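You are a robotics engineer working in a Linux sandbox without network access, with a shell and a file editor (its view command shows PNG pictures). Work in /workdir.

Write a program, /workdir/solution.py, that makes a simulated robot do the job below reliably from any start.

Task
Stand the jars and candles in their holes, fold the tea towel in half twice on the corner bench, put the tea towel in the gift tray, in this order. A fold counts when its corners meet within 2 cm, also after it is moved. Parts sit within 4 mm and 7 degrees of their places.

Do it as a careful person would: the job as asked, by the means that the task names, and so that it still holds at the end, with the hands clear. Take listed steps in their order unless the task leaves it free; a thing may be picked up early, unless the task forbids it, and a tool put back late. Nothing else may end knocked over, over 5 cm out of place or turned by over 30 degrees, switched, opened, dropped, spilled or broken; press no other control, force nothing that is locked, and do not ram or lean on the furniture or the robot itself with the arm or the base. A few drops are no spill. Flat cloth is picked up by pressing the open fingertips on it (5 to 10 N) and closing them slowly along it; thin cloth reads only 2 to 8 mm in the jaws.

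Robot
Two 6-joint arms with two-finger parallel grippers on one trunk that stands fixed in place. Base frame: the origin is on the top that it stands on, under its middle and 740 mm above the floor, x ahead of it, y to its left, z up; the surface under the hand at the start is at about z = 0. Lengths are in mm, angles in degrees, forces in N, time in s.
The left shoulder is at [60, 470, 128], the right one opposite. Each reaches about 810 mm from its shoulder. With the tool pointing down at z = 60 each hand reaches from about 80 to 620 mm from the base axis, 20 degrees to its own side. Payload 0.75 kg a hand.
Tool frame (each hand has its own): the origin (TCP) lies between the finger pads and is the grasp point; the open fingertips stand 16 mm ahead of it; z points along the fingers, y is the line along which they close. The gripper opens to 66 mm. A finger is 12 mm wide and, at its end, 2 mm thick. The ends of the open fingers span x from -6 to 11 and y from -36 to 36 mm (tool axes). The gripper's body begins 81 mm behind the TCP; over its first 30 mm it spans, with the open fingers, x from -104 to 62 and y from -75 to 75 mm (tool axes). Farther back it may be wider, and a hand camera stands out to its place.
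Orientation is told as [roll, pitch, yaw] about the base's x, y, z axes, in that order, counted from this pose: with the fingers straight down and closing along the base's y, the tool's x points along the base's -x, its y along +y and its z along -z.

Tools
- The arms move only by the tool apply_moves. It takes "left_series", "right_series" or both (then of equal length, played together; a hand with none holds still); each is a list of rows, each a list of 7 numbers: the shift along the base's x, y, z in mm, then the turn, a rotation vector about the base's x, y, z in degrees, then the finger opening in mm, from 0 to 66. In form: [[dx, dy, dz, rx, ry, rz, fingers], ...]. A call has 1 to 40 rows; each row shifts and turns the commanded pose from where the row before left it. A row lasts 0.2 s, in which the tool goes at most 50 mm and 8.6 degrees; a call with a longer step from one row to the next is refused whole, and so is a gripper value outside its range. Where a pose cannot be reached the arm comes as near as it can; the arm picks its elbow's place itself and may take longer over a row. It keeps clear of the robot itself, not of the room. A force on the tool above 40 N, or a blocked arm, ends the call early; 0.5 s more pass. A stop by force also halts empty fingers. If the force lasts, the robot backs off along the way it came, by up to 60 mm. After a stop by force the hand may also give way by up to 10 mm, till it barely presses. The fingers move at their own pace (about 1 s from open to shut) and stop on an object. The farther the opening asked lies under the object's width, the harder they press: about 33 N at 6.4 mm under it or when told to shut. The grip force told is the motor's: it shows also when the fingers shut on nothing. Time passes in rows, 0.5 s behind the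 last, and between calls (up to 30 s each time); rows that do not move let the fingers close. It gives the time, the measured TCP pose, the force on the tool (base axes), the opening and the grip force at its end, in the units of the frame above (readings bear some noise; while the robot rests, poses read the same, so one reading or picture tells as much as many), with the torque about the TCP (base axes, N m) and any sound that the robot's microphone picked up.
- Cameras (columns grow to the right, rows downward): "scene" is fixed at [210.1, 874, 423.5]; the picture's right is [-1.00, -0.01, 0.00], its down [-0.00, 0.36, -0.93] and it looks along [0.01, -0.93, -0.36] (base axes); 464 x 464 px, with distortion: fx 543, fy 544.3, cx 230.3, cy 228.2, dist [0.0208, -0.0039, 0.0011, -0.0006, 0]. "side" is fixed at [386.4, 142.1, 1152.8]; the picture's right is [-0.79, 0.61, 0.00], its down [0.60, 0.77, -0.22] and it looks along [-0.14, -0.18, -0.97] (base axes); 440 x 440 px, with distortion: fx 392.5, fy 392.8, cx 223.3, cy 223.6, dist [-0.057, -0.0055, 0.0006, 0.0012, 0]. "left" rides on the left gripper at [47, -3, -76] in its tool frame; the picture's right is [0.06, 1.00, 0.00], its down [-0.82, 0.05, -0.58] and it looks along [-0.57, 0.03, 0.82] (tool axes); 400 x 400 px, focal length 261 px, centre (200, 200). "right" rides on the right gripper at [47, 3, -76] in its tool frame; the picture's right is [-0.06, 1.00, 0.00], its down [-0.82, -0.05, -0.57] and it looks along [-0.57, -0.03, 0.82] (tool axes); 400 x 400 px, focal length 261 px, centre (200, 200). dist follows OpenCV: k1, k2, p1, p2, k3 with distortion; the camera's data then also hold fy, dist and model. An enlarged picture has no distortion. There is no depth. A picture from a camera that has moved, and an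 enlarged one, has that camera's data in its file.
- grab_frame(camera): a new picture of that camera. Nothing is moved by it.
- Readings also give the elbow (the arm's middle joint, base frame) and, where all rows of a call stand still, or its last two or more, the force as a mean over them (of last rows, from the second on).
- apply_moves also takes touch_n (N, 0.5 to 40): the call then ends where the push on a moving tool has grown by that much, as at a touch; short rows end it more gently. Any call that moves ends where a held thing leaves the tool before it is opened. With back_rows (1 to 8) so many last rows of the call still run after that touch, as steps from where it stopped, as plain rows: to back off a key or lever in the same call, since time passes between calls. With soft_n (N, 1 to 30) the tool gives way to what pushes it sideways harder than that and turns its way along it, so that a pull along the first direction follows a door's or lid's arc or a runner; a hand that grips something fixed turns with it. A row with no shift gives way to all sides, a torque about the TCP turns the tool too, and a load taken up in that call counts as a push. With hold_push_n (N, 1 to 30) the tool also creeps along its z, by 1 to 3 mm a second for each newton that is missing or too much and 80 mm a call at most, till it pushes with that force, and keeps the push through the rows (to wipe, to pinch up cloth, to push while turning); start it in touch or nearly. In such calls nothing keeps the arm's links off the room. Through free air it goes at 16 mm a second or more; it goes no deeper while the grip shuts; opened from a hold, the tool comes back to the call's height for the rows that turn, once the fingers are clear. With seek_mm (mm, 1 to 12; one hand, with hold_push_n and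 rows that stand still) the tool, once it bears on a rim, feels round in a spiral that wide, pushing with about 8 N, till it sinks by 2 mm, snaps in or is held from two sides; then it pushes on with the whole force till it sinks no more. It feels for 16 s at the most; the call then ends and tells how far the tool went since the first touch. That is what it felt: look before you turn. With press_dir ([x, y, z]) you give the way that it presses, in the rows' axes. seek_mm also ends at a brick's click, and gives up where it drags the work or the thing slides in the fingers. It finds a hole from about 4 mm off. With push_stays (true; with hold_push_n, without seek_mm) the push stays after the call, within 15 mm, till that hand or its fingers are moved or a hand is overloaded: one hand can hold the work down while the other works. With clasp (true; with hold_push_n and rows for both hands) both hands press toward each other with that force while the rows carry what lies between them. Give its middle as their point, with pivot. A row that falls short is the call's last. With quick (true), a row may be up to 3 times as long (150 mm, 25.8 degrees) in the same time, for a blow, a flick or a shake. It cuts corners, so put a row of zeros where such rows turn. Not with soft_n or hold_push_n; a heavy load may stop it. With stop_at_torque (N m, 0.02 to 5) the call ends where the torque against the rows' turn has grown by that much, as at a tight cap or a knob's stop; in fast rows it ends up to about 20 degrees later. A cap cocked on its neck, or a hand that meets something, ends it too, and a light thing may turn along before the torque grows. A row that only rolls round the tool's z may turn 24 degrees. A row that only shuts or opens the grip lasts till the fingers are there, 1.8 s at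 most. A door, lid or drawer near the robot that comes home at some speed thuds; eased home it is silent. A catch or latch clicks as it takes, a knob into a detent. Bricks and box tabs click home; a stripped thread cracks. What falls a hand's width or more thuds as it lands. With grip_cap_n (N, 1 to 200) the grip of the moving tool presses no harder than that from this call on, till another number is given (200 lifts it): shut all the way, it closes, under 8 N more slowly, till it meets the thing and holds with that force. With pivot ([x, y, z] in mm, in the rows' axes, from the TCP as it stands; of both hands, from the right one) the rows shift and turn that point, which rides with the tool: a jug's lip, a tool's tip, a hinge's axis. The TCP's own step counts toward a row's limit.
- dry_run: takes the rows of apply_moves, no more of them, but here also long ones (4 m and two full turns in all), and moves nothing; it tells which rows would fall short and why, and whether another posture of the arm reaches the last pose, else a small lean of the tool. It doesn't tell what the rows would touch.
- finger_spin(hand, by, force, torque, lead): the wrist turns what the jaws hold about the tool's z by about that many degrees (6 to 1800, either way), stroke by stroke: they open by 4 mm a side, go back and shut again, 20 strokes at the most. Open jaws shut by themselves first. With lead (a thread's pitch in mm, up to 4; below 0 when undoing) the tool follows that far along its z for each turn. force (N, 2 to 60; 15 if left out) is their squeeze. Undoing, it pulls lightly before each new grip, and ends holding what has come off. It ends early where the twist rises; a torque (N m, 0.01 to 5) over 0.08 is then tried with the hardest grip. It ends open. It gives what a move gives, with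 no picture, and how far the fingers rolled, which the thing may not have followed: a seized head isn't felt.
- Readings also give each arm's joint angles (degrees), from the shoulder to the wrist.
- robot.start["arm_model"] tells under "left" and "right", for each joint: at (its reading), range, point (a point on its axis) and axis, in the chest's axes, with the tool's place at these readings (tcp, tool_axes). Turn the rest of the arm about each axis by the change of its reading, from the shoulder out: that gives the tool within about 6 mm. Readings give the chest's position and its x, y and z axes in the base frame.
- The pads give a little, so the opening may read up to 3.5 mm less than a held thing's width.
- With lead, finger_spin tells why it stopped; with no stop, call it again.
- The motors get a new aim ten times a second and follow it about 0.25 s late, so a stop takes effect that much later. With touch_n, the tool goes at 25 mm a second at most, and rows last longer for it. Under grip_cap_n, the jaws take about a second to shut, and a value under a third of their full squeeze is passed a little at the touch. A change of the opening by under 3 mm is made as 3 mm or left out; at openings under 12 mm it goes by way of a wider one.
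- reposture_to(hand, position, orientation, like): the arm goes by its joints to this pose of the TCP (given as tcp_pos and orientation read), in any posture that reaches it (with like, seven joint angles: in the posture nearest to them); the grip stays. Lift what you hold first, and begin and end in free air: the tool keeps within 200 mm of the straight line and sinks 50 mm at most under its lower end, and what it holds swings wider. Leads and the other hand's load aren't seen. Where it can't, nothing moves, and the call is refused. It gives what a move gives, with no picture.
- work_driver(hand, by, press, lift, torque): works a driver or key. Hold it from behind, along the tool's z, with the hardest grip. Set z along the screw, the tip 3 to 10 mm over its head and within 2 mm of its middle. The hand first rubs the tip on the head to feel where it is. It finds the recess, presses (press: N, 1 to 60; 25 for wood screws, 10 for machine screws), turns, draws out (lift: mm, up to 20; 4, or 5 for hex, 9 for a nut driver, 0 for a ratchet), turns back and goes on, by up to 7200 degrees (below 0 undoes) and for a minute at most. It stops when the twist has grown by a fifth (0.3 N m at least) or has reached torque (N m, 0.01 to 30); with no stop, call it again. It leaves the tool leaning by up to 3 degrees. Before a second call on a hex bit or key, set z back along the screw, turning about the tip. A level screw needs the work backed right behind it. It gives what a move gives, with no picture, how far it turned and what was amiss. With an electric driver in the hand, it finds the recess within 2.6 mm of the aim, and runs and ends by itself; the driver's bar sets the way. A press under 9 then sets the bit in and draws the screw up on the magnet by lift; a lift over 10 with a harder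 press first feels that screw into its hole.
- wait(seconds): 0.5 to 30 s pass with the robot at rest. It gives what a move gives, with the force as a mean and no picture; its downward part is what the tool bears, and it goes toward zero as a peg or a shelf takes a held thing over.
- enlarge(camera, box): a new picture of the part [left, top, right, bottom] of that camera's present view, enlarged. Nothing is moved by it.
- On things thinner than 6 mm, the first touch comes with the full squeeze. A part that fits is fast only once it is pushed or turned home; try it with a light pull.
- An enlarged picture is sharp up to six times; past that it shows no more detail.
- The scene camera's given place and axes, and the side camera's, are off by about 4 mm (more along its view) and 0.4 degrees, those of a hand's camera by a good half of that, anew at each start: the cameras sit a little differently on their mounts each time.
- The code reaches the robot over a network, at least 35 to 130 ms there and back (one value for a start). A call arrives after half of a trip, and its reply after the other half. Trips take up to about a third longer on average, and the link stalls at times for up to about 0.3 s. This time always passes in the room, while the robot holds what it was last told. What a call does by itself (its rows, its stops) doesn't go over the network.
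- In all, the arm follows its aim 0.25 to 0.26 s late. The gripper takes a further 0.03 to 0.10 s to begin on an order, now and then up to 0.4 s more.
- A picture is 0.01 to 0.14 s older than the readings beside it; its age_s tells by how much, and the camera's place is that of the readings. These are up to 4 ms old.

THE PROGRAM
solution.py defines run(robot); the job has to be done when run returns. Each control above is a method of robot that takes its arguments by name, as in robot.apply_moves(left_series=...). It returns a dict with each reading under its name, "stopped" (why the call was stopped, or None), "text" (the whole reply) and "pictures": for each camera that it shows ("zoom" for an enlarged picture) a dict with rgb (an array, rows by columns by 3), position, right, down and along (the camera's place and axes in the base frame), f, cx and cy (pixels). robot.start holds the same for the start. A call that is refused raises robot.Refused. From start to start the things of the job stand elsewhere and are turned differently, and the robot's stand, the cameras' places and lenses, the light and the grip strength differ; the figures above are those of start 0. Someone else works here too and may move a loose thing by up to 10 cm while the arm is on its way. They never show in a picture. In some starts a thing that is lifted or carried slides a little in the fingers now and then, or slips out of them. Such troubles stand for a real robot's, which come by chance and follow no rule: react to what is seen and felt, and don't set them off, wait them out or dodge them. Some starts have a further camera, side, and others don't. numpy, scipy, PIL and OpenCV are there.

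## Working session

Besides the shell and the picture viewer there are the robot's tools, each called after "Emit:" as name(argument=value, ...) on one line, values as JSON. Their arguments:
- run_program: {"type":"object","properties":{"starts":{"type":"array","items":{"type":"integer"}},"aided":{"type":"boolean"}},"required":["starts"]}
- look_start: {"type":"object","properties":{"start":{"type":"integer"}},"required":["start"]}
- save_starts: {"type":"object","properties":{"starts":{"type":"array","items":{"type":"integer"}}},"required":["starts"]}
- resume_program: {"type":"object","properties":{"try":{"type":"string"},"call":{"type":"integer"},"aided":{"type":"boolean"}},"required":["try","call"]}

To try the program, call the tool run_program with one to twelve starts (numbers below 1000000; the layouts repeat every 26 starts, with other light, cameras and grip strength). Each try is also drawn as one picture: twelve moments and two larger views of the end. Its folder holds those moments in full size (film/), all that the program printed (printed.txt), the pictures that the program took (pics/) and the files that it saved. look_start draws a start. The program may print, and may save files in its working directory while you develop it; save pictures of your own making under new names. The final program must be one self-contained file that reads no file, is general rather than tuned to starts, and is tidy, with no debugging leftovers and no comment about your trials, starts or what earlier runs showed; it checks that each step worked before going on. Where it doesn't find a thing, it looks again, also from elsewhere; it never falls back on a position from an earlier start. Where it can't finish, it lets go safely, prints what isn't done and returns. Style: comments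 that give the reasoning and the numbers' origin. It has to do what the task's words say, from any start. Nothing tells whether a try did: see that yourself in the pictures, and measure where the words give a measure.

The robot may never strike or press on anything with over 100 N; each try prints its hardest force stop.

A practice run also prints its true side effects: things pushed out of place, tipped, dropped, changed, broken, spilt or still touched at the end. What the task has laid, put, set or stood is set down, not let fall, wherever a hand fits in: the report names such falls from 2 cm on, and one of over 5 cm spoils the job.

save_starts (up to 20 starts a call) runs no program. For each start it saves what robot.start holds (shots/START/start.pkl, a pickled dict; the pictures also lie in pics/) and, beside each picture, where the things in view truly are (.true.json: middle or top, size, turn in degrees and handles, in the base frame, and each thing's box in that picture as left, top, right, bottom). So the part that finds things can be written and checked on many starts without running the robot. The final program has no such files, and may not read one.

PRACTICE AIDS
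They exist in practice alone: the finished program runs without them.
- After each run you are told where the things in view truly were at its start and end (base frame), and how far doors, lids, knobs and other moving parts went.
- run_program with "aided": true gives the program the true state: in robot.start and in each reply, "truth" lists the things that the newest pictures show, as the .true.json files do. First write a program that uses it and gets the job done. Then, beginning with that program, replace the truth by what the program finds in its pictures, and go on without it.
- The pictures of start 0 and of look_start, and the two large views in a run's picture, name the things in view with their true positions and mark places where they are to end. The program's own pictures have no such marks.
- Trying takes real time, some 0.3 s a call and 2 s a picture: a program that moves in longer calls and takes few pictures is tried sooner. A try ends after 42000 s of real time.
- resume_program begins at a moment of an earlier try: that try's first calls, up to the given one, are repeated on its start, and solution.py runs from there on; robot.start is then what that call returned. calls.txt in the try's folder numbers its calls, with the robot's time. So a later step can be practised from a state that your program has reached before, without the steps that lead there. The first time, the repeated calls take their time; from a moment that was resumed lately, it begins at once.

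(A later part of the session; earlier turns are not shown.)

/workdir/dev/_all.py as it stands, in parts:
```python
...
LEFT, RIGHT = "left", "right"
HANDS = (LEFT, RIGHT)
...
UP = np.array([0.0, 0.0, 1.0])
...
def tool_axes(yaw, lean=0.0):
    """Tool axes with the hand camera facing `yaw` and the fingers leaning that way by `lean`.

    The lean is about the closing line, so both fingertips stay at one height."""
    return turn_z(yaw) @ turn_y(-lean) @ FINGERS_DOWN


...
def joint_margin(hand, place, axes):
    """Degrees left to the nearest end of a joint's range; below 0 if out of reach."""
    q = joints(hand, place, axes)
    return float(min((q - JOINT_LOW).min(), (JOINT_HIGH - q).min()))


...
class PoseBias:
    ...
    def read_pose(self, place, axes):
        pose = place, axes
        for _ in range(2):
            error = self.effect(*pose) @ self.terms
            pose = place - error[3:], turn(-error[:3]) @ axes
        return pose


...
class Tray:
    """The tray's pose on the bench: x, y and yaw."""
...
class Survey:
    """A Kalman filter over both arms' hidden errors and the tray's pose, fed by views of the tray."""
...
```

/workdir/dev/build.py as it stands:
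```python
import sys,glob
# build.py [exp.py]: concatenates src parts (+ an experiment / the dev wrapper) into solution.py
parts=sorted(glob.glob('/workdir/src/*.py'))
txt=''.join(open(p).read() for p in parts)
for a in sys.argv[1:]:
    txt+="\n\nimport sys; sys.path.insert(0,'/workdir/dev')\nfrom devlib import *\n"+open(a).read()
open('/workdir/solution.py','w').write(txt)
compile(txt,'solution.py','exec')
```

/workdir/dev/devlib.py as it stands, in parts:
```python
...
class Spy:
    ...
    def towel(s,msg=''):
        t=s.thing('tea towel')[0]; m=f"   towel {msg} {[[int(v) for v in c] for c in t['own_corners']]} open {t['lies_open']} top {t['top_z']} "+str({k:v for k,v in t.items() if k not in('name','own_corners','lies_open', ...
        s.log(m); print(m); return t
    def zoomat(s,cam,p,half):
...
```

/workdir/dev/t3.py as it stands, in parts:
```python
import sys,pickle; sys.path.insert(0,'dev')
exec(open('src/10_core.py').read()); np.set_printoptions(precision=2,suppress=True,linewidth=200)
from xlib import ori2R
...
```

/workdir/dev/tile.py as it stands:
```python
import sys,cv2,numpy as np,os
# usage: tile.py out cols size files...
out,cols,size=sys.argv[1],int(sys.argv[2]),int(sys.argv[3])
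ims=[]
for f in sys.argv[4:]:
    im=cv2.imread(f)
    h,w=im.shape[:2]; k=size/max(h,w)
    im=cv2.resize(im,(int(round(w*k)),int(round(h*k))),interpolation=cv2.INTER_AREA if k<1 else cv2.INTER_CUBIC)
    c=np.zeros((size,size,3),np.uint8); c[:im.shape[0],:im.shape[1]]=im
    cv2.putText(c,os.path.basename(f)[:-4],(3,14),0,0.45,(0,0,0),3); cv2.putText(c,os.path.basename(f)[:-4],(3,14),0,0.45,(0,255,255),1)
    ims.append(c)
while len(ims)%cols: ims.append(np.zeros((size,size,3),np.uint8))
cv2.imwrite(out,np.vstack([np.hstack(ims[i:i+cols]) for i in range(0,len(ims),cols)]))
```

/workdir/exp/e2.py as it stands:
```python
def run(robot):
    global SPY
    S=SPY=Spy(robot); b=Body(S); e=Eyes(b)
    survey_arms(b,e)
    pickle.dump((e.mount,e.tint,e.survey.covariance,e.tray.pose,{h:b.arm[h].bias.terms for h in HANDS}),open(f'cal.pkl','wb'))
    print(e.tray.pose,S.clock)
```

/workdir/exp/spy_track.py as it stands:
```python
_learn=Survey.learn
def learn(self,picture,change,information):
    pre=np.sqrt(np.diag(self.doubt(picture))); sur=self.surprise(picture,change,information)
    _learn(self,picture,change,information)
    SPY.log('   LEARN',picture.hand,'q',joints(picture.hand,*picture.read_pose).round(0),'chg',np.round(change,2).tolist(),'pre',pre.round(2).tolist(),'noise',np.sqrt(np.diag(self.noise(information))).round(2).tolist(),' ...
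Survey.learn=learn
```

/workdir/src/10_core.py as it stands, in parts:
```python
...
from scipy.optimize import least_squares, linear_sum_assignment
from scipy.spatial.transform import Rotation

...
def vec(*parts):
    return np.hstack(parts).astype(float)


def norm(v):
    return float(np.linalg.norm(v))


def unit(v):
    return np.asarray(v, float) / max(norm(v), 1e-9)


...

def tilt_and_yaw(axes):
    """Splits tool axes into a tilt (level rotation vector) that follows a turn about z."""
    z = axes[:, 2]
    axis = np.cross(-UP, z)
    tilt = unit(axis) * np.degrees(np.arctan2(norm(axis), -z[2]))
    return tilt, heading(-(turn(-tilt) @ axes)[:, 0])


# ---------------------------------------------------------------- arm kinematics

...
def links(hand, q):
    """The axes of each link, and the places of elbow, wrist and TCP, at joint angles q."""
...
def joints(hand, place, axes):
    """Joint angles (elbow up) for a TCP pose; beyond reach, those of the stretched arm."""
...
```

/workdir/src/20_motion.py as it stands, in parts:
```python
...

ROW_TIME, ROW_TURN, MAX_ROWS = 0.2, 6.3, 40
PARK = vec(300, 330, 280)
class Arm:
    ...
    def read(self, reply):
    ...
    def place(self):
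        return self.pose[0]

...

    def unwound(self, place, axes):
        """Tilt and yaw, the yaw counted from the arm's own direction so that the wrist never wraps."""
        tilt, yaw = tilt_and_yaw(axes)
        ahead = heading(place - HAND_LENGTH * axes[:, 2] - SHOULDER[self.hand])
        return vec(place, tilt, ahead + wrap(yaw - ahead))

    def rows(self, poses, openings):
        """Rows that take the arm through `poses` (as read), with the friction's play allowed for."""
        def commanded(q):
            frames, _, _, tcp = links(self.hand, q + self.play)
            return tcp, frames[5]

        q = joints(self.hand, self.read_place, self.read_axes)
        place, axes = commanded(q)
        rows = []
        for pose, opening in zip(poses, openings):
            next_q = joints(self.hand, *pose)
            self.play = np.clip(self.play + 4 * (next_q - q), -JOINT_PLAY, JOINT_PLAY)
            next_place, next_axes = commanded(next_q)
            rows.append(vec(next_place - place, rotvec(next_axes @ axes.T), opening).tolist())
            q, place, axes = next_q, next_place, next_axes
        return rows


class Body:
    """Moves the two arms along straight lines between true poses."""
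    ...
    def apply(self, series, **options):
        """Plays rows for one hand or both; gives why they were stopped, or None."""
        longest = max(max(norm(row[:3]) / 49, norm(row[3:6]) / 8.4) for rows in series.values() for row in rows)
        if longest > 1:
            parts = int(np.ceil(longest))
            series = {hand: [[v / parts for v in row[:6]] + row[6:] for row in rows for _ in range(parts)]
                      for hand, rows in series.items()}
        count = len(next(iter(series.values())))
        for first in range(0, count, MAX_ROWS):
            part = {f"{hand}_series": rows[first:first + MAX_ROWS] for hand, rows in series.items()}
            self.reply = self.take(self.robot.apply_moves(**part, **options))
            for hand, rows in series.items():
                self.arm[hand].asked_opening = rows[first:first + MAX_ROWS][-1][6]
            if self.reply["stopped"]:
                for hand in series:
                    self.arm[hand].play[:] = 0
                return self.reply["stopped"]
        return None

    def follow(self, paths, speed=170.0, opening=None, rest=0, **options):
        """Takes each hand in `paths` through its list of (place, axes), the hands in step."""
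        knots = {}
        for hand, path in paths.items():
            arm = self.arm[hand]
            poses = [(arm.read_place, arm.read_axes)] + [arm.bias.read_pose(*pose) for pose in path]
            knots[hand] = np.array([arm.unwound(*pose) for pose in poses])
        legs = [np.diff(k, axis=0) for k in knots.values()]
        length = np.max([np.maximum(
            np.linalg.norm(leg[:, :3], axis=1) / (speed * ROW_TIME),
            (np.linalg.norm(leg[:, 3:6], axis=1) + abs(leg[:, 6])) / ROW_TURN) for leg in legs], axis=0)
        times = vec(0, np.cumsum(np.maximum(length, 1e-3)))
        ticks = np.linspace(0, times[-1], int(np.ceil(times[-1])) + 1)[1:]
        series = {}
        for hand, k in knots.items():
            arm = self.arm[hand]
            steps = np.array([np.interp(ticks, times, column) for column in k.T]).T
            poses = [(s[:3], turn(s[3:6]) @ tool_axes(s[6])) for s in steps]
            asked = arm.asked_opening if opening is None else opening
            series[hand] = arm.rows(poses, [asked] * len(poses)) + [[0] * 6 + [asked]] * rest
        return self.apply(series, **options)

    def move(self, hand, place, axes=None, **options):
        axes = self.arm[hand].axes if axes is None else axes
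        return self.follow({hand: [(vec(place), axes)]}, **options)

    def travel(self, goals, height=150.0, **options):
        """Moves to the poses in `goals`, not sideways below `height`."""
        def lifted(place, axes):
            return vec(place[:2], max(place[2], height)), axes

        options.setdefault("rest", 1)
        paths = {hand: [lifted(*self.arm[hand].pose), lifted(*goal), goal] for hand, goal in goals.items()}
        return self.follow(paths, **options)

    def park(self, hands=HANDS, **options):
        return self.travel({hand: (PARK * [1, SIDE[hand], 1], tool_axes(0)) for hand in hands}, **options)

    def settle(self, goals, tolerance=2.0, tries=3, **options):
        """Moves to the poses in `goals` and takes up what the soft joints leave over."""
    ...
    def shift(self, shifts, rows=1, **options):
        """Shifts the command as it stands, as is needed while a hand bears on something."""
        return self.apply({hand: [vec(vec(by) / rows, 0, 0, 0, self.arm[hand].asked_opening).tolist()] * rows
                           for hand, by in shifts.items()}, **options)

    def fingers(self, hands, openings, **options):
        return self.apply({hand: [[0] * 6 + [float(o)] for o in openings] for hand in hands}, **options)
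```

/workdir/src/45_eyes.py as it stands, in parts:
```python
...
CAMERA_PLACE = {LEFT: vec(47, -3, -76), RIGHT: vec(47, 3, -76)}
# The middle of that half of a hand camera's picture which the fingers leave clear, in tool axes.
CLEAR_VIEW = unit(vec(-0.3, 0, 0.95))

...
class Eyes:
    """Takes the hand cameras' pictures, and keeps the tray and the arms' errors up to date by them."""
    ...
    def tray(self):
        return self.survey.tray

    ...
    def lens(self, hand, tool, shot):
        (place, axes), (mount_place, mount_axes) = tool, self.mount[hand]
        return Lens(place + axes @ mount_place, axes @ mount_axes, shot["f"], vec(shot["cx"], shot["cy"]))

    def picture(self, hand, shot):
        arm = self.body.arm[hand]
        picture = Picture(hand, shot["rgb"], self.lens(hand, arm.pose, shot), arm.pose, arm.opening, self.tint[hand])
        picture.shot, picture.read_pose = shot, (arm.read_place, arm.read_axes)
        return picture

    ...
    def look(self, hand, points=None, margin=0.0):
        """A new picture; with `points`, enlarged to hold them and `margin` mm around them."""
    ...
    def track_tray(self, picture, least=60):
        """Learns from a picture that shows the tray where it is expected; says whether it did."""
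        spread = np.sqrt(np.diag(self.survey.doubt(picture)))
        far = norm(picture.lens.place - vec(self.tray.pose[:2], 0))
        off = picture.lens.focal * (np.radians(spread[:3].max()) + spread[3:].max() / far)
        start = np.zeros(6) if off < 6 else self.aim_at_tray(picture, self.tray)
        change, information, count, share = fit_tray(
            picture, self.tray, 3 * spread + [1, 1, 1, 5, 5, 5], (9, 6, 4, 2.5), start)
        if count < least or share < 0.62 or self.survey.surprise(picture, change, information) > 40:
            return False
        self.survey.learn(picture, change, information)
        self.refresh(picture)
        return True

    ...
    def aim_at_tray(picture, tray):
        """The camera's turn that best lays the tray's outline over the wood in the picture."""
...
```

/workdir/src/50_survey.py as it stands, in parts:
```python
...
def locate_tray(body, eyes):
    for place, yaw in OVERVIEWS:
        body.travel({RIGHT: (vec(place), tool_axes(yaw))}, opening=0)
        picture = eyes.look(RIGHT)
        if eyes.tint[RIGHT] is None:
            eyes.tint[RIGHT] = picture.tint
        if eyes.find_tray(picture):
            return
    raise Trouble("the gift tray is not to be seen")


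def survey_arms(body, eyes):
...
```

```bash
cd /workdir && for s in 0 2 16; do grep -E "LEARN|TEXT" runs/009_start$s/log.txt | cut -c1-230; echo; done; grep -v LEARN runs/009_start2/log.txt | cut -c1-170 | head -40; python3 dev/tile.py viz/a.png 4 330 runs/009_start2/p0*.png
```

```text
   LEARN right q [ 33. -13.  73.   0. 120.  34.] chg [1.96, 1.42, -1.79, 14.19, -15.14, 1.86] pre [2.91, 2.91, 20.21, 73.45, 71.21, 6.0] noise [0.29, 0.33, 0.11, 2.68, 2.33, 1.06] sur 0.8 [ 323.5 -432.5  349.8]
   LEARN right q [21. -7. 99. -4. 98. 83.] chg [1.14, 1.01, -1.02, -1.36, -4.76, 0.23] pre [1.24, 1.06, 0.74, 4.97, 5.72, 2.44] noise [0.22, 0.22, 0.06, 1.17, 1.06, 0.38] sur 3.0 [ 330.4 -430.2  352.4]
   LEARN right q [ 61.  16.  95. -34. 117.   0.] chg [-0.45, 2.77, -1.73, 6.34, -4.69, -1.78] pre [0.86, 1.55, 1.16, 5.58, 4.09, 3.04] noise [0.11, 0.14, 0.07, 0.7, 0.46, 0.67] sur 8.8 [ 327.9 -422.1  354.6]
   LEARN right q [ 61.  17.  84. -40. 116. -79.] chg [0.21, 0.2, 0.06, -0.27, -1.0, -0.36] pre [0.62, 0.42, 0.5, 2.43, 2.12, 1.88] noise [0.11, 0.15, 0.07, 0.88, 0.51, 0.67] sur 1.0 [ 327.4 -421.9  354.7]
   LEARN right q [  79.   11.   87.  -43.  113. -129.] chg [-0.05, -0.13, -0.08, -0.16, -0.88, -0.13] pre [0.4, 0.42, 0.27, 1.82, 1.61, 1.36] noise [0.09, 0.12, 0.06, 0.66, 0.4, 0.77] sur 0.6 [ 326.4 -422.1  354.7]
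   LEARN left q [ 48.  26.  54.  31.  70. -54.] chg [0.2, 0.85, 0.2, -5.36, 8.76, -0.6] pre [2.91, 2.91, 3.03, 11.22, 7.5, 8.76] noise [0.14, 0.09, 0.07, 0.81, 0.48, 1.21] sur 1.8 [ 326.8 -425.5  354. ]
   LEARN left q [51. 21. 98. 94. 45.  4.] chg [-0.27, 0.12, 0.01, 2.25, 0.93, 0.06] pre [2.05, 1.25, 1.85, 5.6, 3.43, 5.1] noise [0.08, 0.13, 0.06, 0.69, 0.66, 0.97] sur 0.3 [ 326.7 -425.5  354.1]
   LEARN left q [39. 23. 87. 86. 59. 60.] chg [-0.09, -0.24, -0.07, -0.23, 0.51, 1.78] pre [0.84, 0.36, 0.75, 2.17, 1.64, 2.15] noise [0.07, 0.09, 0.07, 0.83, 0.4, 0.73] sur 1.6 [ 326.7 -425.9  354. ]
   LEARN left q [ 39.  -4. 125. 103.  53.  41.] chg [-0.13, -0.0, 0.19, 0.94, -0.1, 0.76] pre [0.4, 0.36, 0.48, 1.92, 1.3, 1.52] noise [0.06, 0.08, 0.06, 0.87, 0.55, 0.84] sur 1.1 [ 326.8 -425.9  354.1]

   LEARN right q [ 33. -12.  72.   0. 120.  34.] chg [0.41, 1.33, -0.1, 9.32, -4.33, 1.44] pre [2.91, 2.91, 20.21, 60.72, 70.37, 5.97] noise [0.66, 0.57, 0.11, 4.45, 5.53, 0.89] sur 0.2 [ 320.9 -304.4  288.1]
   LEARN right q [ 60.   9.  96. -23. 101.  -3.] chg [0.34, -0.7, -0.85, -1.09, -4.45, -1.88] pre [1.1, 1.75, 1.14, 8.58, 6.48, 3.29] noise [0.29, 0.2, 0.1, 1.09, 1.33, 0.78] sur 2.3 [ 320.1 -299.1  288.1]
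   LEARN right q [ 59.  14.  81. -26. 107. -80.] chg [-0.33, 0.07, -0.11, -1.65, 1.8, -0.57] pre [1.05, 0.96, 0.65, 3.27, 3.33, 1.7] noise [0.24, 0.17, 0.09, 0.88, 1.27, 0.67] sur 0.6 [ 320.1 -299.5  287.3]
   LEARN right q [  78.    5.   93.  -35.   99. -136.] chg [0.15, 0.26, -0.06, 1.08, -3.44, -0.84] pre [0.46, 0.6, 0.35, 2.66, 2.62, 1.5] noise [0.17, 0.17, 0.08, 0.88, 0.78, 1.05] sur 3.0 [ 314.4 -300.4  286.7]
   LEARN left q [38. 23. 80. 71. 65. 65.] chg [0.34, 0.62, -0.08, -8.98, 6.22, -1.42] pre [2.91, 2.91, 3.17, 12.24, 8.38, 8.06] noise [0.12, 0.1, 0.15, 1.54, 0.6, 1.05] sur 1.7 [ 316.1 -303.6  285.7]
   TEXT ['left hand out of reach, approached as far as the arm can: row 2 (row 2: joint 6 at its end (1 is at the shoulder); short by 3.0 mm and 6.0 degrees)']

   LEARN right q [ 34. -13.  73.   1. 119.  34.] chg [-1.24, 1.2, 2.53, 17.52, 3.42, 3.25] pre [2.91, 2.91, 20.21, 84.68, 71.62, 6.04] noise [0.75, 1.27, 0.17, 9.5, 5.77, 4.84] sur 0.4 [ 324.7 -162.5  265.5]
   LEARN right q [  3. -17. 122.  49.  77.  81.] chg [0.72, -0.18, 0.58, 3.31, -1.03, 0.55] pre [1.87, 1.87, 1.58, 9.54, 8.45, 4.58] noise [0.16, 0.17, 0.11, 1.16, 0.98, 0.59] sur 0.5 [ 321.8 -161.5  265.3]
   LEARN right q [ 51.  -2. 101.  -2.  76.   2.] chg [0.72, 0.25, -0.23, 2.55, -6.5, -3.2] pre [0.88, 1.09, 0.76, 7.54, 4.52, 3.26] noise [0.49, 0.32, 0.19, 1.31, 2.46, 1.01] sur 2.4 [ 316.9 -159.2  266. ]
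   LEARN right q [ 55.   4.  88. -10.  85. -82.] chg [-1.03, 0.44, -0.31, -1.55, 1.98, 0.47] pre [0.96, 0.93, 0.34, 2.98, 3.76, 1.38] noise [0.42, 0.27, 0.06, 1.4, 2.15, 0.33] sur 2.3 [ 316.3 -158.9  266. ]
   LEARN right q [  75.   -5.  104.  -29.   71. -133.] chg [-0.05, 0.02, -0.1, 1.66, -0.96, -0.61] pre [0.45, 0.68, 0.43, 2.96, 2.19, 1.4] noise [0.24, 0.21, 0.07, 1.14, 1.28, 0.47] sur 1.2 [ 315.3 -159.8  266.2]
   LEARN left q [  55.  -14.  107.   11.   44. -105.] chg [0.74, 2.38, 1.21, -3.83, 5.74, -3.91] pre [2.91, 2.91, 3.11, 12.59, 7.46, 7.57] noise [0.13, 0.15, 0.11, 1.37, 0.5, 1.37] sur 2.1 [ 317.2 -162.5  265.5]
   LEARN left q [39. 30. 59. 51. 81. 66.] chg [1.64, 0.02, -0.89, -1.6, -1.64, 1.96] pre [2.2, 1.74, 1.8, 5.8, 5.15, 4.51] noise [0.19, 0.18, 0.18, 1.75, 1.22, 0.99] sur 1.2 [ 317.4 -162.5  265.5]
   LEARN left q [ 51. -16. 129.  80.  19. 109.] chg [-1.14, -0.35, -0.58, -2.4, -1.85, 0.27] pre [1.27, 0.87, 1.15, 3.54, 2.66, 2.88] noise [0.17, 0.13, 0.16, 1.57, 0.84, 1.37] sur 3.0 [ 317.3 -162.3  265.4]

#1 t=2.4 apply left_s=8 l [301.9, 329.9, 285.9] [-0.2, 0.4, 0.1] F[4.4, -2.2, 3.8] o0.0 g23.1
#2 pic 1 {'camera': 'left'} 
#3 t=5.3 apply right_=10 r [270.9, -329.6, 384.7] [0.2, 0.3, -0.1] F[0.5, -0.2, -4.3] o0.0 g24.0
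#4 pic 2 {'camera': 'right'} 
#5 t=10.0 apply right_=16 r [329.7, -344.2, 209.5] [0.6, 20.8, -69.9] F[0.4, 0.3, 2.2] o0.0 g24.6
#6 pic 3 {'camera': 'right'} 
#7 t=17.1 apply right_=31 r [285.4, -237.1, 175.8] [-23.6, 25.6, 58.3] F[-2.7, -4.8, -2.7] o0.0 g23.7
#8 pic 4 {'camera': 'right'} 
#9 t=20.5 apply right_=13 r [315.8, -211.8, 213.0] [18.0, 29.8, 140.1] F[-3.6, -5.5, -3.7] o0.0 g23.4
#10 pic 5 {'camera': 'right'} 
#11 t=24.9 apply right_=18 r [240.6, -172.9, 227.8] [37.0, 12.4, -142.9] F[1.9, 6.3, 1.4] o0.0 g23.5
#12 pic 6 {'camera': 'right', 'box': [29, 0, 311, 282]} 
#13 t=33.8 apply right_=40 r [302.6, -335.2, 284.2] [-2.3, 0.2, 1.4] F[-3.4, -1.9, -4.3] o0.0 g23.6
#14 t=34.6 apply right_=1 r [302.7, -335.1, 284.5] [-2.3, 0.2, 1.3] F[-3.6, -1.7, -3.6] o0.0 g23.2
#15 t=41.7 apply left_s=32 l [284.7, 97.5, 290.1] [48.9, -12.4, -148.9] F[0.7, 0.1, 3.0] o0.0 g23.2
#16 pic 7 {'camera': 'left', 'box': [92, 0, 294, 202]} 
#17 t=45.1 apply left_s=13 l [370.2, -22.2, 256.8] [-0.3, -34.4, -99.7] F[-7.1, 8.2, -4.7] o0.0 g22.8
#18 pic 8 {'camera': 'left', 'box': [29, 0, 317, 288]} 
#19 t=49.5 apply left_s=18 l [300.7, -43.1, 174.9] [-53.5, -4.8, -16.0] F[4.7, -5.3, -0.8] o0.0 g23.3
#20 pic 9 {'camera': 'left', 'box': [84, 0, 340, 256]} 
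#21 t=53.4 apply left_s=15 l [374.0, 4.4, 236.3] [-40.2, 60.4, 29.8] F[-5.4, 3.6, -1.4] o0.0 g23.0
#22 pic 10 {'camera': 'left', 'box': [73, 0, 354, 281]} 
#23 t=62.2 apply left_s=40 l [287.8, 73.0, 248.4] [66.4, -4.6, -163.1] F[5.1, -5.0, 0.2] o0.0 g23.0
#24 t=63.3 apply left_s=9 l [286.4, 75.1, 251.8] [66.2, 1.4, -164.5] F[3.7, -3.7, 0.3] o0.0 g23.2
   TEXT ['left hand out of reach, approached as far as the arm can: row 2 (row 2: joint 6 at its end (1 is at the shoulder); short by 3.0 mm and 6.0 degrees)']
#25 pic 11 {'camera': 'left', 'box': [36, 0, 250, 214]} 
#26 t=71.7 apply left_s=38 l [299.3, 328.9, 284.5] [1.1, 0.5, -0.2] F[-4.0, 2.0, -4.2] o0.0 g22.7
```

View /workdir/viz/a.png

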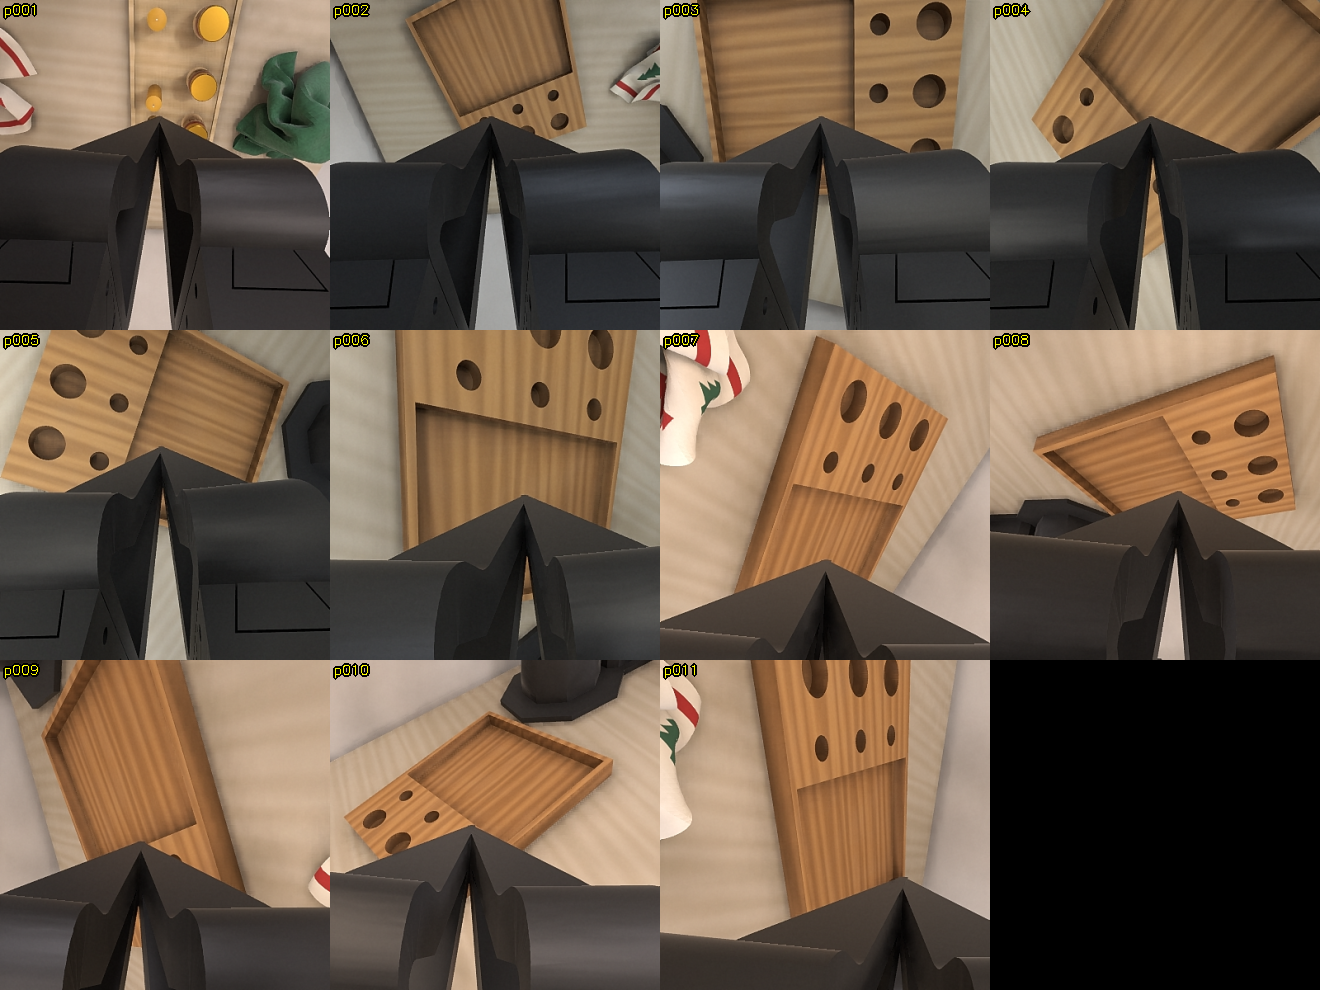

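```bash
cd /workdir && python3 - <<'E'
p='src/20_motion.py'; s=open(p).read()
a=s.index('    def unwound'); b=s.index('    def rows(')
s=s[:a]+s[b:]
a=s.index('        longest = max'); b=s.index('        count = len(next')
s=s[:a]+'''        parts = np.max([[np.ceil(max(norm(row[:3]) / 49.5, norm(row[3:6]) / 8.5, 1)) for row in rows]
                        for rows in series.values()], axis=0).astype(int).tolist()
        series = {hand: [[v / n for v in row[:6]] + row[6:] for row, n in zip(rows, parts) for _ in range(n)]
                  for hand, rows in series.items()}
'''+s[b:]
a=s.index('    def follow('); b=s.index('    def move(')
s=s[:a]+'''    def follow(self, paths, speed=220.0, opening=None, rest=0, **options):
        """Takes each hand in `paths` through its list of (place, axes), the hands in step."""
        knots = {}
        for hand, path in paths.items():
            arm = self.arm[hand]
            places, axes = zip((arm.read_place, arm.read_axes), *(arm.bias.read_pose(*pose) for pose in path))
            knots[hand] = np.array(places), Rotation.from_matrix(np.array(axes))
        length = np.max([np.maximum(np.linalg.norm(np.diff(places, axis=0), axis=1) / (speed * ROW_TIME),
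                                    np.degrees((turns[1:] * turns[:-1].inv()).magnitude()) / ROW_TURN)
                         for places, turns in knots.values()], axis=0)
        times = vec(0, np.cumsum(np.maximum(length, 1e-3)))
        ticks = np.linspace(0, times[-1], int(np.ceil(times[-1])) + 1)[1:]
        series = {}
        for hand, (places, turns) in knots.items():
            arm = self.arm[hand]
            poses = zip(np.array([np.interp(ticks, times, column) for column in places.T]).T,
                        Slerp(times, turns)(ticks).as_matrix())
            asked = arm.asked_opening if opening is None else opening
            series[hand] = arm.rows(poses, asked) + [[0] * 6 + [asked]] * rest
        return self.apply(series, **options)

'''+s[b:]
s=s.replace("def rows(self, poses, openings):","def rows(self, poses, opening):").replace("for pose, opening in zip(poses, openings):","for pose in poses:")
a=s.index('    def travel('); b=s.index('    def park(')
s=s[:a]+'''    def travel(self, goals, height=150.0, rest=1, **options):
        """Moves to the poses in `goals`, not sideways below `height`.

        Up there the joints go straight to their goal, so no joint leaves its range on the way."""
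        paths = {}
        for hand, goal in goals.items():
            ends = [(vec(place[:2], max(place[2], height)), axes) for place, axes in (self.arm[hand].pose, goal)]
            floor = min(place[2] for place, _ in ends)
            between = [links(hand, q) for q in np.linspace(*(joints(hand, *end) for end in ends), 14)[1:-1]]
            between = [(vec(tcp[:2], max(tcp[2], floor)), frames[5]) for frames, _, _, tcp in between]
            paths[hand] = [ends[0]] + between + [ends[1], goal]
        return self.follow(paths, rest=rest, **options)

'''+s[b:]
s=s.replace("0.2, 6.3, 40","0.2, 7.8, 40")
open(p,'w').write(s)
p='src/10_core.py'; s=open(p).read()
s=s.replace("import Rotation","import Rotation, Slerp")
a=s.index('def tilt_and_yaw'); b=s.index('# ---------------------------------------------------------------- arm kinematics')
s=s[:a]+s[b:]
open(p,'w').write(s)
p='src/45_eyes.py'; s=open(p).read()
s=s.replace('''# The middle of that half of a hand camera's picture which the fingers leave clear, in tool axes.
CLEAR_VIEW = unit(vec(-0.3, 0, 0.95))''','''# The middle of what the open fingers leave clear in a hand camera's picture, in tool axes.
CLEAR_VIEW = unit(vec(-0.38, 0, 0.92))''')
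open(p,'w').write(s)
p='src/50_survey.py'; s=open(p).read()
s=s.replace("opening=0","opening=66")
open(p,'w').write(s)
E
cat >> exp/spy_track.py <<'E'
_fit_tray=fit_tray
def fit_tray(*a,**k):
    r=_fit_tray(*a,**k); SPY.log('   FIT count',r[2],'share %.2f'%r[3]); return r
E
sed -i 's/    print(e.tray.pose,S.clock)/    print(e.tray.pose,S.clock,e.tint)/' exp/e2.py
python3 dev/build.py exp/spy_track.py exp/e2.py
```

```text
(no output)
```

Emit:
run_program(starts=[2], aided=true)

```text
start 2: the program ran to its end; ended at 45 s after 24 calls; force stops 0; side effects: none; picture: runs/010_start2/film.png
truly, at the start (base frame, mm): gift tray middle [317.0, -305.0, 12.0], turned -74.0 degrees; jam jar middle [256.0, 394.0, 33.0], turned -90.0 degrees; jam jar middle [330.0, 394.0, 33.0], turned -90.0 degrees; jam jar middle [404.0, 394.0, 33.0], turned -90.0 degrees; beeswax candle middle [256.0, 326.0, 41.0], turned -90.0 degrees; beeswax candle middle [352.0, 326.0, 41.0], turned -94.0 degrees; beeswax candle middle [404.0, 326.0, 41.0], turned -90.0 degrees; tea towel middle [339.0, 25.0, 21.0], its own corners [[338.0, 142.0, 2.0], [279.0, 7.0, 2.0], [370.0, -80.0, 1.0], [404.0, 107.0, 1.0]], 23% lying open; corner bench top [300.0, 28.0, 0.0], turned -90.0 degrees; gift tray top [262.0, -320.0, 6.0], turned -74.0 degrees; plywood goods board middle [330.0, 362.0, 5.0], turned -90.0 degrees
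truly, at the end (base frame, mm): gift tray middle [317.0, -305.0, 12.0], turned -74.0 degrees; jam jar middle [256.0, 394.0, 33.0], turned -90.0 degrees; jam jar middle [330.0, 394.0, 33.0], turned -90.0 degrees; jam jar middle [404.0, 394.0, 33.0], turned -90.0 degrees; beeswax candle middle [256.0, 326.0, 41.0], turned -90.0 degrees; beeswax candle middle [352.0, 326.0, 41.0], turned -94.0 degrees; beeswax candle middle [404.0, 326.0, 41.0], turned -90.0 degrees; tea towel middle [339.0, 25.0, 21.0], its own corners [[338.0, 142.0, 2.0], [279.0, 7.0, 2.0], [370.0, -80.0, 1.0], [404.0, 107.0, 1.0]], 23% lying open; corner bench top [300.0, 28.0, 0.0], turned -90.0 degrees; gift tray top [262.0, -320.0, 6.0], turned -74.0 degrees; plywood goods board middle [330.0, 362.0, 5.0], turned -90.0 degrees; green t-shirt middle [379.0, 560.0, 35.0], its own corners (two of the hem, then the upper outer ends) [[281.0, 538.0, 2.0], [371.0, 525.0, 1.0], [450.0, 489.0, 1.0], [344.0, 658.0, 1.0]], the middle of its top edge [476.0, 599.0, 8.0], 22% lying open
[ 313.5 -303.2  285.4] 45.3 {'left': array([0.1, 0.2]), 'right': array([0.1, 0.1])}
```

```bash
cd /workdir && grep -E "LEARN|TEXT|FIT| pic " runs/010_start2/log.txt | cut -c1-200; python3 dev/tile.py viz/a.png 4 330 runs/010_start2/p0*.png
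```

```text
#2 pic 1 {'camera': 'left'} 
#4 pic 2 {'camera': 'right'} 
   FIT count 223 share 0.97
   FIT count 81 share 0.35
   FIT count 51 share 0.20
   FIT count 57 share 0.21
   LEARN right q [ 33. -13.  73.   1. 120.  33.] chg [0.38, 1.72, -0.12, 12.92, -4.04, 1.74] pre [2.91, 2.91, 20.21, 60.75, 70.42, 5.98] noise [0.44, 0.28, 0.12, 2.24, 3.76, 0.71] sur 0.4 [ 317.5 -304
#6 pic 3 {'camera': 'right'} 
   FIT count 184 share 0.99
   LEARN right q [ 10. -10. 109.  25.  87.  77.] chg [0.4, 1.22, -0.08, 5.0, 1.33, 2.53] pre [1.47, 1.2, 1.03, 4.81, 6.98, 2.62] noise [0.27, 0.15, 0.08, 0.85, 1.48, 0.38] sur 2.4 [ 313.3 -304.   287.
#8 pic 4 {'camera': 'right'} 
   FIT count 201 share 1.00
   LEARN right q [ 59.  11.  94. -23. 106.  -3.] chg [-0.17, -0.93, -0.74, -5.75, -2.65, -2.79] pre [0.76, 1.38, 0.93, 6.42, 4.33, 3.01] noise [0.13, 0.13, 0.1, 0.66, 0.75, 0.29] sur 2.9 [ 314.1 -300.
#10 pic 5 {'camera': 'right'} 
   FIT count 230 share 1.00
   LEARN right q [ 59.  14.  83. -31. 107. -82.] chg [-0.54, -0.28, -0.01, -2.86, 1.28, -0.88] pre [0.81, 0.65, 0.44, 2.61, 2.83, 1.53] noise [0.12, 0.12, 0.06, 0.73, 0.63, 0.36] sur 1.6 [ 312.9 -299.
#12 pic 6 {'camera': 'right', 'box': [33, 0, 334, 301]} 
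   FIT count 270 share 1.00
   LEARN right q [  78.    3.   95.  -37.   94. -138.] chg [0.1, 0.11, 0.07, 0.23, -0.78, -0.72] pre [0.43, 0.53, 0.36, 1.99, 1.9, 1.29] noise [0.09, 0.08, 0.05, 0.53, 0.44, 0.39] sur 0.7 [ 312.  -300
#15 pic 7 {'camera': 'left', 'box': [81, 9, 305, 233]} 
   FIT count 286 share 0.98
   LEARN left q [ 55. -15. 109.  11.  35. -98.] chg [1.06, 0.42, 0.72, -9.47, 4.63, -2.88] pre [2.91, 2.91, 3.07, 12.48, 7.18, 7.91] noise [0.08, 0.07, 0.07, 0.9, 0.4, 0.88] sur 1.8 [ 313.5 -303.1  28
#17 pic 8 {'camera': 'left', 'box': [34, 0, 313, 279]} 
   FIT count 108 share 0.42
#19 pic 9 {'camera': 'left', 'box': [71, 0, 345, 274]} 
   FIT count 273 share 0.98
   LEARN left q [52. 24. 83. 55. 53.  1.] chg [0.3, 0.2, -0.79, 0.33, 0.6, 0.23] pre [2.0, 1.32, 1.77, 5.62, 3.35, 5.28] noise [0.07, 0.05, 0.07, 0.58, 0.23, 0.5] sur 0.4 [ 313.5 -303.1  285.5]
#21 pic 10 {'camera': 'left', 'box': [76, 29, 347, 300]} 
   FIT count 279 share 1.00
   LEARN left q [38. 24. 80. 77. 65. 61.] chg [-0.15, -0.05, -0.24, -0.47, 0.55, 0.12] pre [0.84, 0.4, 0.67, 2.31, 1.83, 2.29] noise [0.09, 0.08, 0.08, 0.77, 0.38, 0.82] sur 0.3 [ 313.6 -303.2  285.4]
#23 pic 11 {'camera': 'left', 'box': [99, 46, 323, 270]} 
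   FIT count 279 share 0.97
   LEARN left q [ 38.  -4. 124. 101.  53.  43.] chg [-0.11, 0.01, -0.09, 0.19, -0.51, 1.26] pre [0.6, 0.44, 0.81, 2.51, 1.67, 2.15] noise [0.08, 0.07, 0.07, 0.87, 0.39, 0.77] sur 0.5 [ 313.5 -303.2  2
```

View /workdir/viz/a.png

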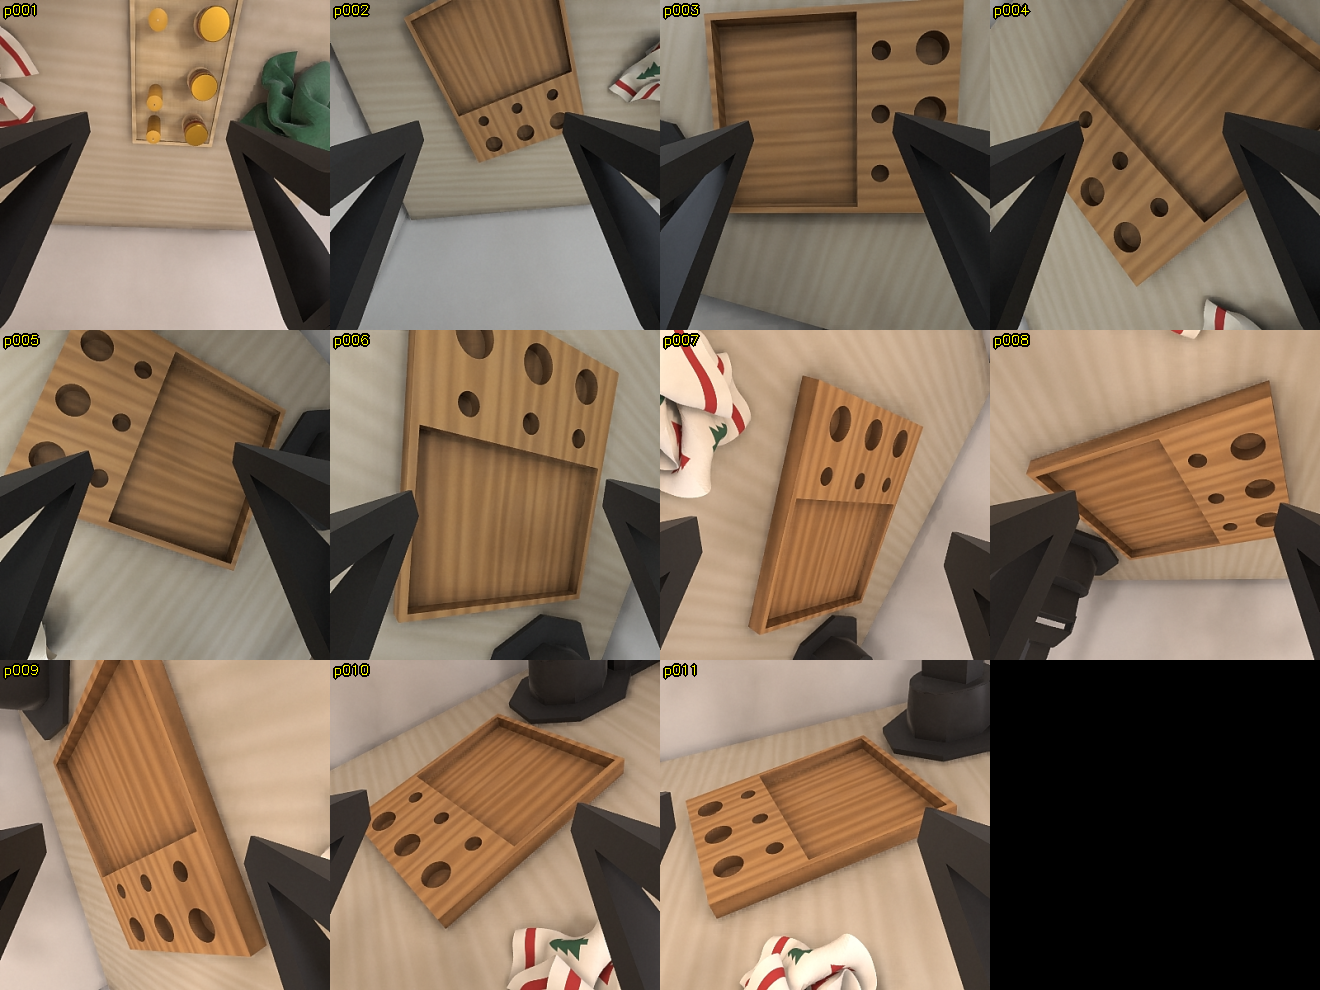

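```bash
cd /workdir && python3 - <<'E'
p='src/45_eyes.py'; s=open(p).read()
a=s.index('        far = norm(picture.lens.place'); b=s.index('        if count < least')
s=s[:a]+'''        fit = lambda start: fit_tray(picture, self.tray, 3 * spread + [1, 1, 1, 5, 5, 5], (12, 9, 6, 4, 2.5), start)
        best = fit(np.zeros(6))
        if best[3] < 0.9:
            best = max(best, fit(self.aim_at_tray(picture, self.tray)), key=lambda result: result[2])
        change, information, count, share = best
'''+s[b:]
open(p,'w').write(s)
E
cat > exp/common.py <<'E'
def setup(robot,cal=None):
    global SPY,S,b,e,L,R
    S=SPY=Spy(robot); b=Body(S); L,R=b.arm[LEFT],b.arm[RIGHT]
    if cal is None:
        e=Eyes(b); survey_arms(b,e); save_cal(); return
    st=pickle.load(open('/workdir/shots/0/start.pkl','rb'))
    e=Eyes.__new__(Eyes); e.body,e.robot=b,S; e.survey=Survey(b)
    e.mount,e.tint,e.survey.covariance,tp,terms=pickle.load(open(f'/workdir/runs/{cal}/cal.pkl','rb'))[:5]
    e.survey.tray=Tray(tp); S.start=dict(S.start); S.start['pictures']={h:st['pictures'][h] for h in HANDS}
    for h in HANDS: b.arm[h].bias.terms=terms[h]
    save_cal()
def save_cal():
    pickle.dump((e.mount,e.tint,e.survey.covariance,e.tray.pose,{h:b.arm[h].bias.terms for h in HANDS}),open(f'cal.pkl','wb'))
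def best_grip(hand,p,close_dir,sgns=(90,-90)):
    best=None
    for sgn in sgns:
        for lean in range(-40,41,5):
            yaw=close_dir+sgn; A=tool_axes(yaw,lean); q=vec(p[:2],0)-16*A[:,2]
            m=min(joint_margin(hand,q,A),joint_margin(hand,q+60*UP,A))
            sc=min(m,4)*20-abs(lean)-abs(joints(hand,q,A)[5])*.05
            if best is None or sc>best[0]: best=(sc,A,m,yaw,lean)
    return best[1]
TIP=vec(3.7,0,16)
def tip(h):
    p,A=b.arm[h].pose; return p+A@TIP
def at_tip(p,A,z=0): return vec(p[:2],z)-A@TIP,A
def xpinch(goals,op=50,push=8,steps=16,hover=70,z=0,lift=40,height=120):
    hs=list(goals)
    b.travel({h:at_tip(p,A,z+hover) for h,(p,A) in goals.items()},opening=op,height=height)
    b.settle({h:at_tip(p,A,z+10) for h,(p,A) in goals.items()},speed=100)
    for h in hs:
        b.fingers([h],[op]*6,hold_push_n=push); t0=tip(h); A0=b.arm[h].axes
        b.fingers([h],list(np.linspace(op,0,steps+1)[1:])+[0]*2,hold_push_n=push)
        a=b.arm[h]; print('pinch',h,'aim',goals[h][0][:2],'down',t0,'shut',tip(h),'roll %.1f %.1f'%(np.degrees(A0[2,1]),np.degrees(a.axes[2,1])),a.opening,a.grip)
    if lift:
        b.shift({h:(0,0,lift+20) for h in hs},rows=3); print('  lifted',[(tip(h),b.arm[h].opening,b.arm[h].grip) for h in hs])
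E
cat > exp/e1.py <<'E'
def run(robot):
    setup(robot,'010_start2')
    S.towel(); S.zoomat('side',(340,30,0),170)
    b.travel({LEFT:(vec(290,60,230),tool_axes(0))}); e.look(LEFT)
    b.travel({LEFT:(vec(330,120,110),tool_axes(-30))}); e.look(LEFT)
    b.travel({RIGHT:(vec(300,-60,200),tool_axes(40)),LEFT:(vec(300,330,280),tool_axes(0))}); e.look(RIGHT)
    S.zoomat('scene',(340,30,0),150)
E
python3 dev/build.py exp/common.py exp/e1.py
```

```text
(no output)
```

Emit:
resume_program(try="runs/010_start2", call=24, aided=true)

```text
start 2: the program ran to its end; ended at 53 s after 10 calls; force stops 0; side effects: none; picture: runs/011_start2/film.png
truly, at the start (base frame, mm): gift tray middle [317.0, -305.0, 12.0], turned -74.0 degrees; jam jar middle [256.0, 394.0, 33.0], turned -90.0 degrees; jam jar middle [330.0, 394.0, 33.0], turned -90.0 degrees; jam jar middle [404.0, 394.0, 33.0], turned -90.0 degrees; beeswax candle middle [256.0, 326.0, 41.0], turned -90.0 degrees; beeswax candle middle [352.0, 326.0, 41.0], turned -94.0 degrees; beeswax candle middle [404.0, 326.0, 41.0], turned -90.0 degrees; tea towel middle [339.0, 25.0, 21.0], its own corners [[338.0, 142.0, 2.0], [279.0, 7.0, 2.0], [370.0, -80.0, 1.0], [404.0, 107.0, 1.0]], 23% lying open; corner bench top [300.0, 28.0, 0.0], turned -90.0 degrees; gift tray top [262.0, -320.0, 6.0], turned -74.0 degrees; plywood goods board middle [330.0, 362.0, 5.0], turned -90.0 degrees
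truly, at the end (base frame, mm): gift tray middle [317.0, -305.0, 12.0], turned -74.0 degrees; jam jar middle [256.0, 394.0, 33.0], turned -90.0 degrees; jam jar middle [330.0, 394.0, 33.0], turned -90.0 degrees; jam jar middle [404.0, 394.0, 33.0], turned -90.0 degrees; beeswax candle middle [256.0, 326.0, 41.0], turned -90.0 degrees; beeswax candle middle [352.0, 326.0, 41.0], turned -94.0 degrees; beeswax candle middle [404.0, 326.0, 41.0], turned -90.0 degrees; tea towel middle [339.0, 25.0, 21.0], its own corners [[338.0, 142.0, 2.0], [279.0, 7.0, 2.0], [370.0, -80.0, 1.0], [404.0, 107.0, 1.0]], 23% lying open; corner bench top [300.0, 28.0, 0.0], turned -90.0 degrees; gift tray top [262.0, -320.0, 6.0], turned -74.0 degrees; plywood goods board middle [330.0, 362.0, 5.0], turned -90.0 degrees; green t-shirt middle [379.0, 560.0, 35.0], its own corners (two of the hem, then the upper outer ends) [[281.0, 538.0, 2.0], [371.0, 525.0, 1.0], [450.0, 489.0, 1.0], [344.0, 658.0, 1.0]], the middle of its top edge [476.0, 599.0, 8.0], 22% lying open
   towel  [[338, 142, 2], [279, 7, 2], [370, -80, 1], [404, 107, 1]] open 0.23 top 70.0
```

```bash
cd /workdir && python3 dev/tile.py viz/a.png 3 440 runs/011_start2/p0*.png
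```

```text
(no output)
```

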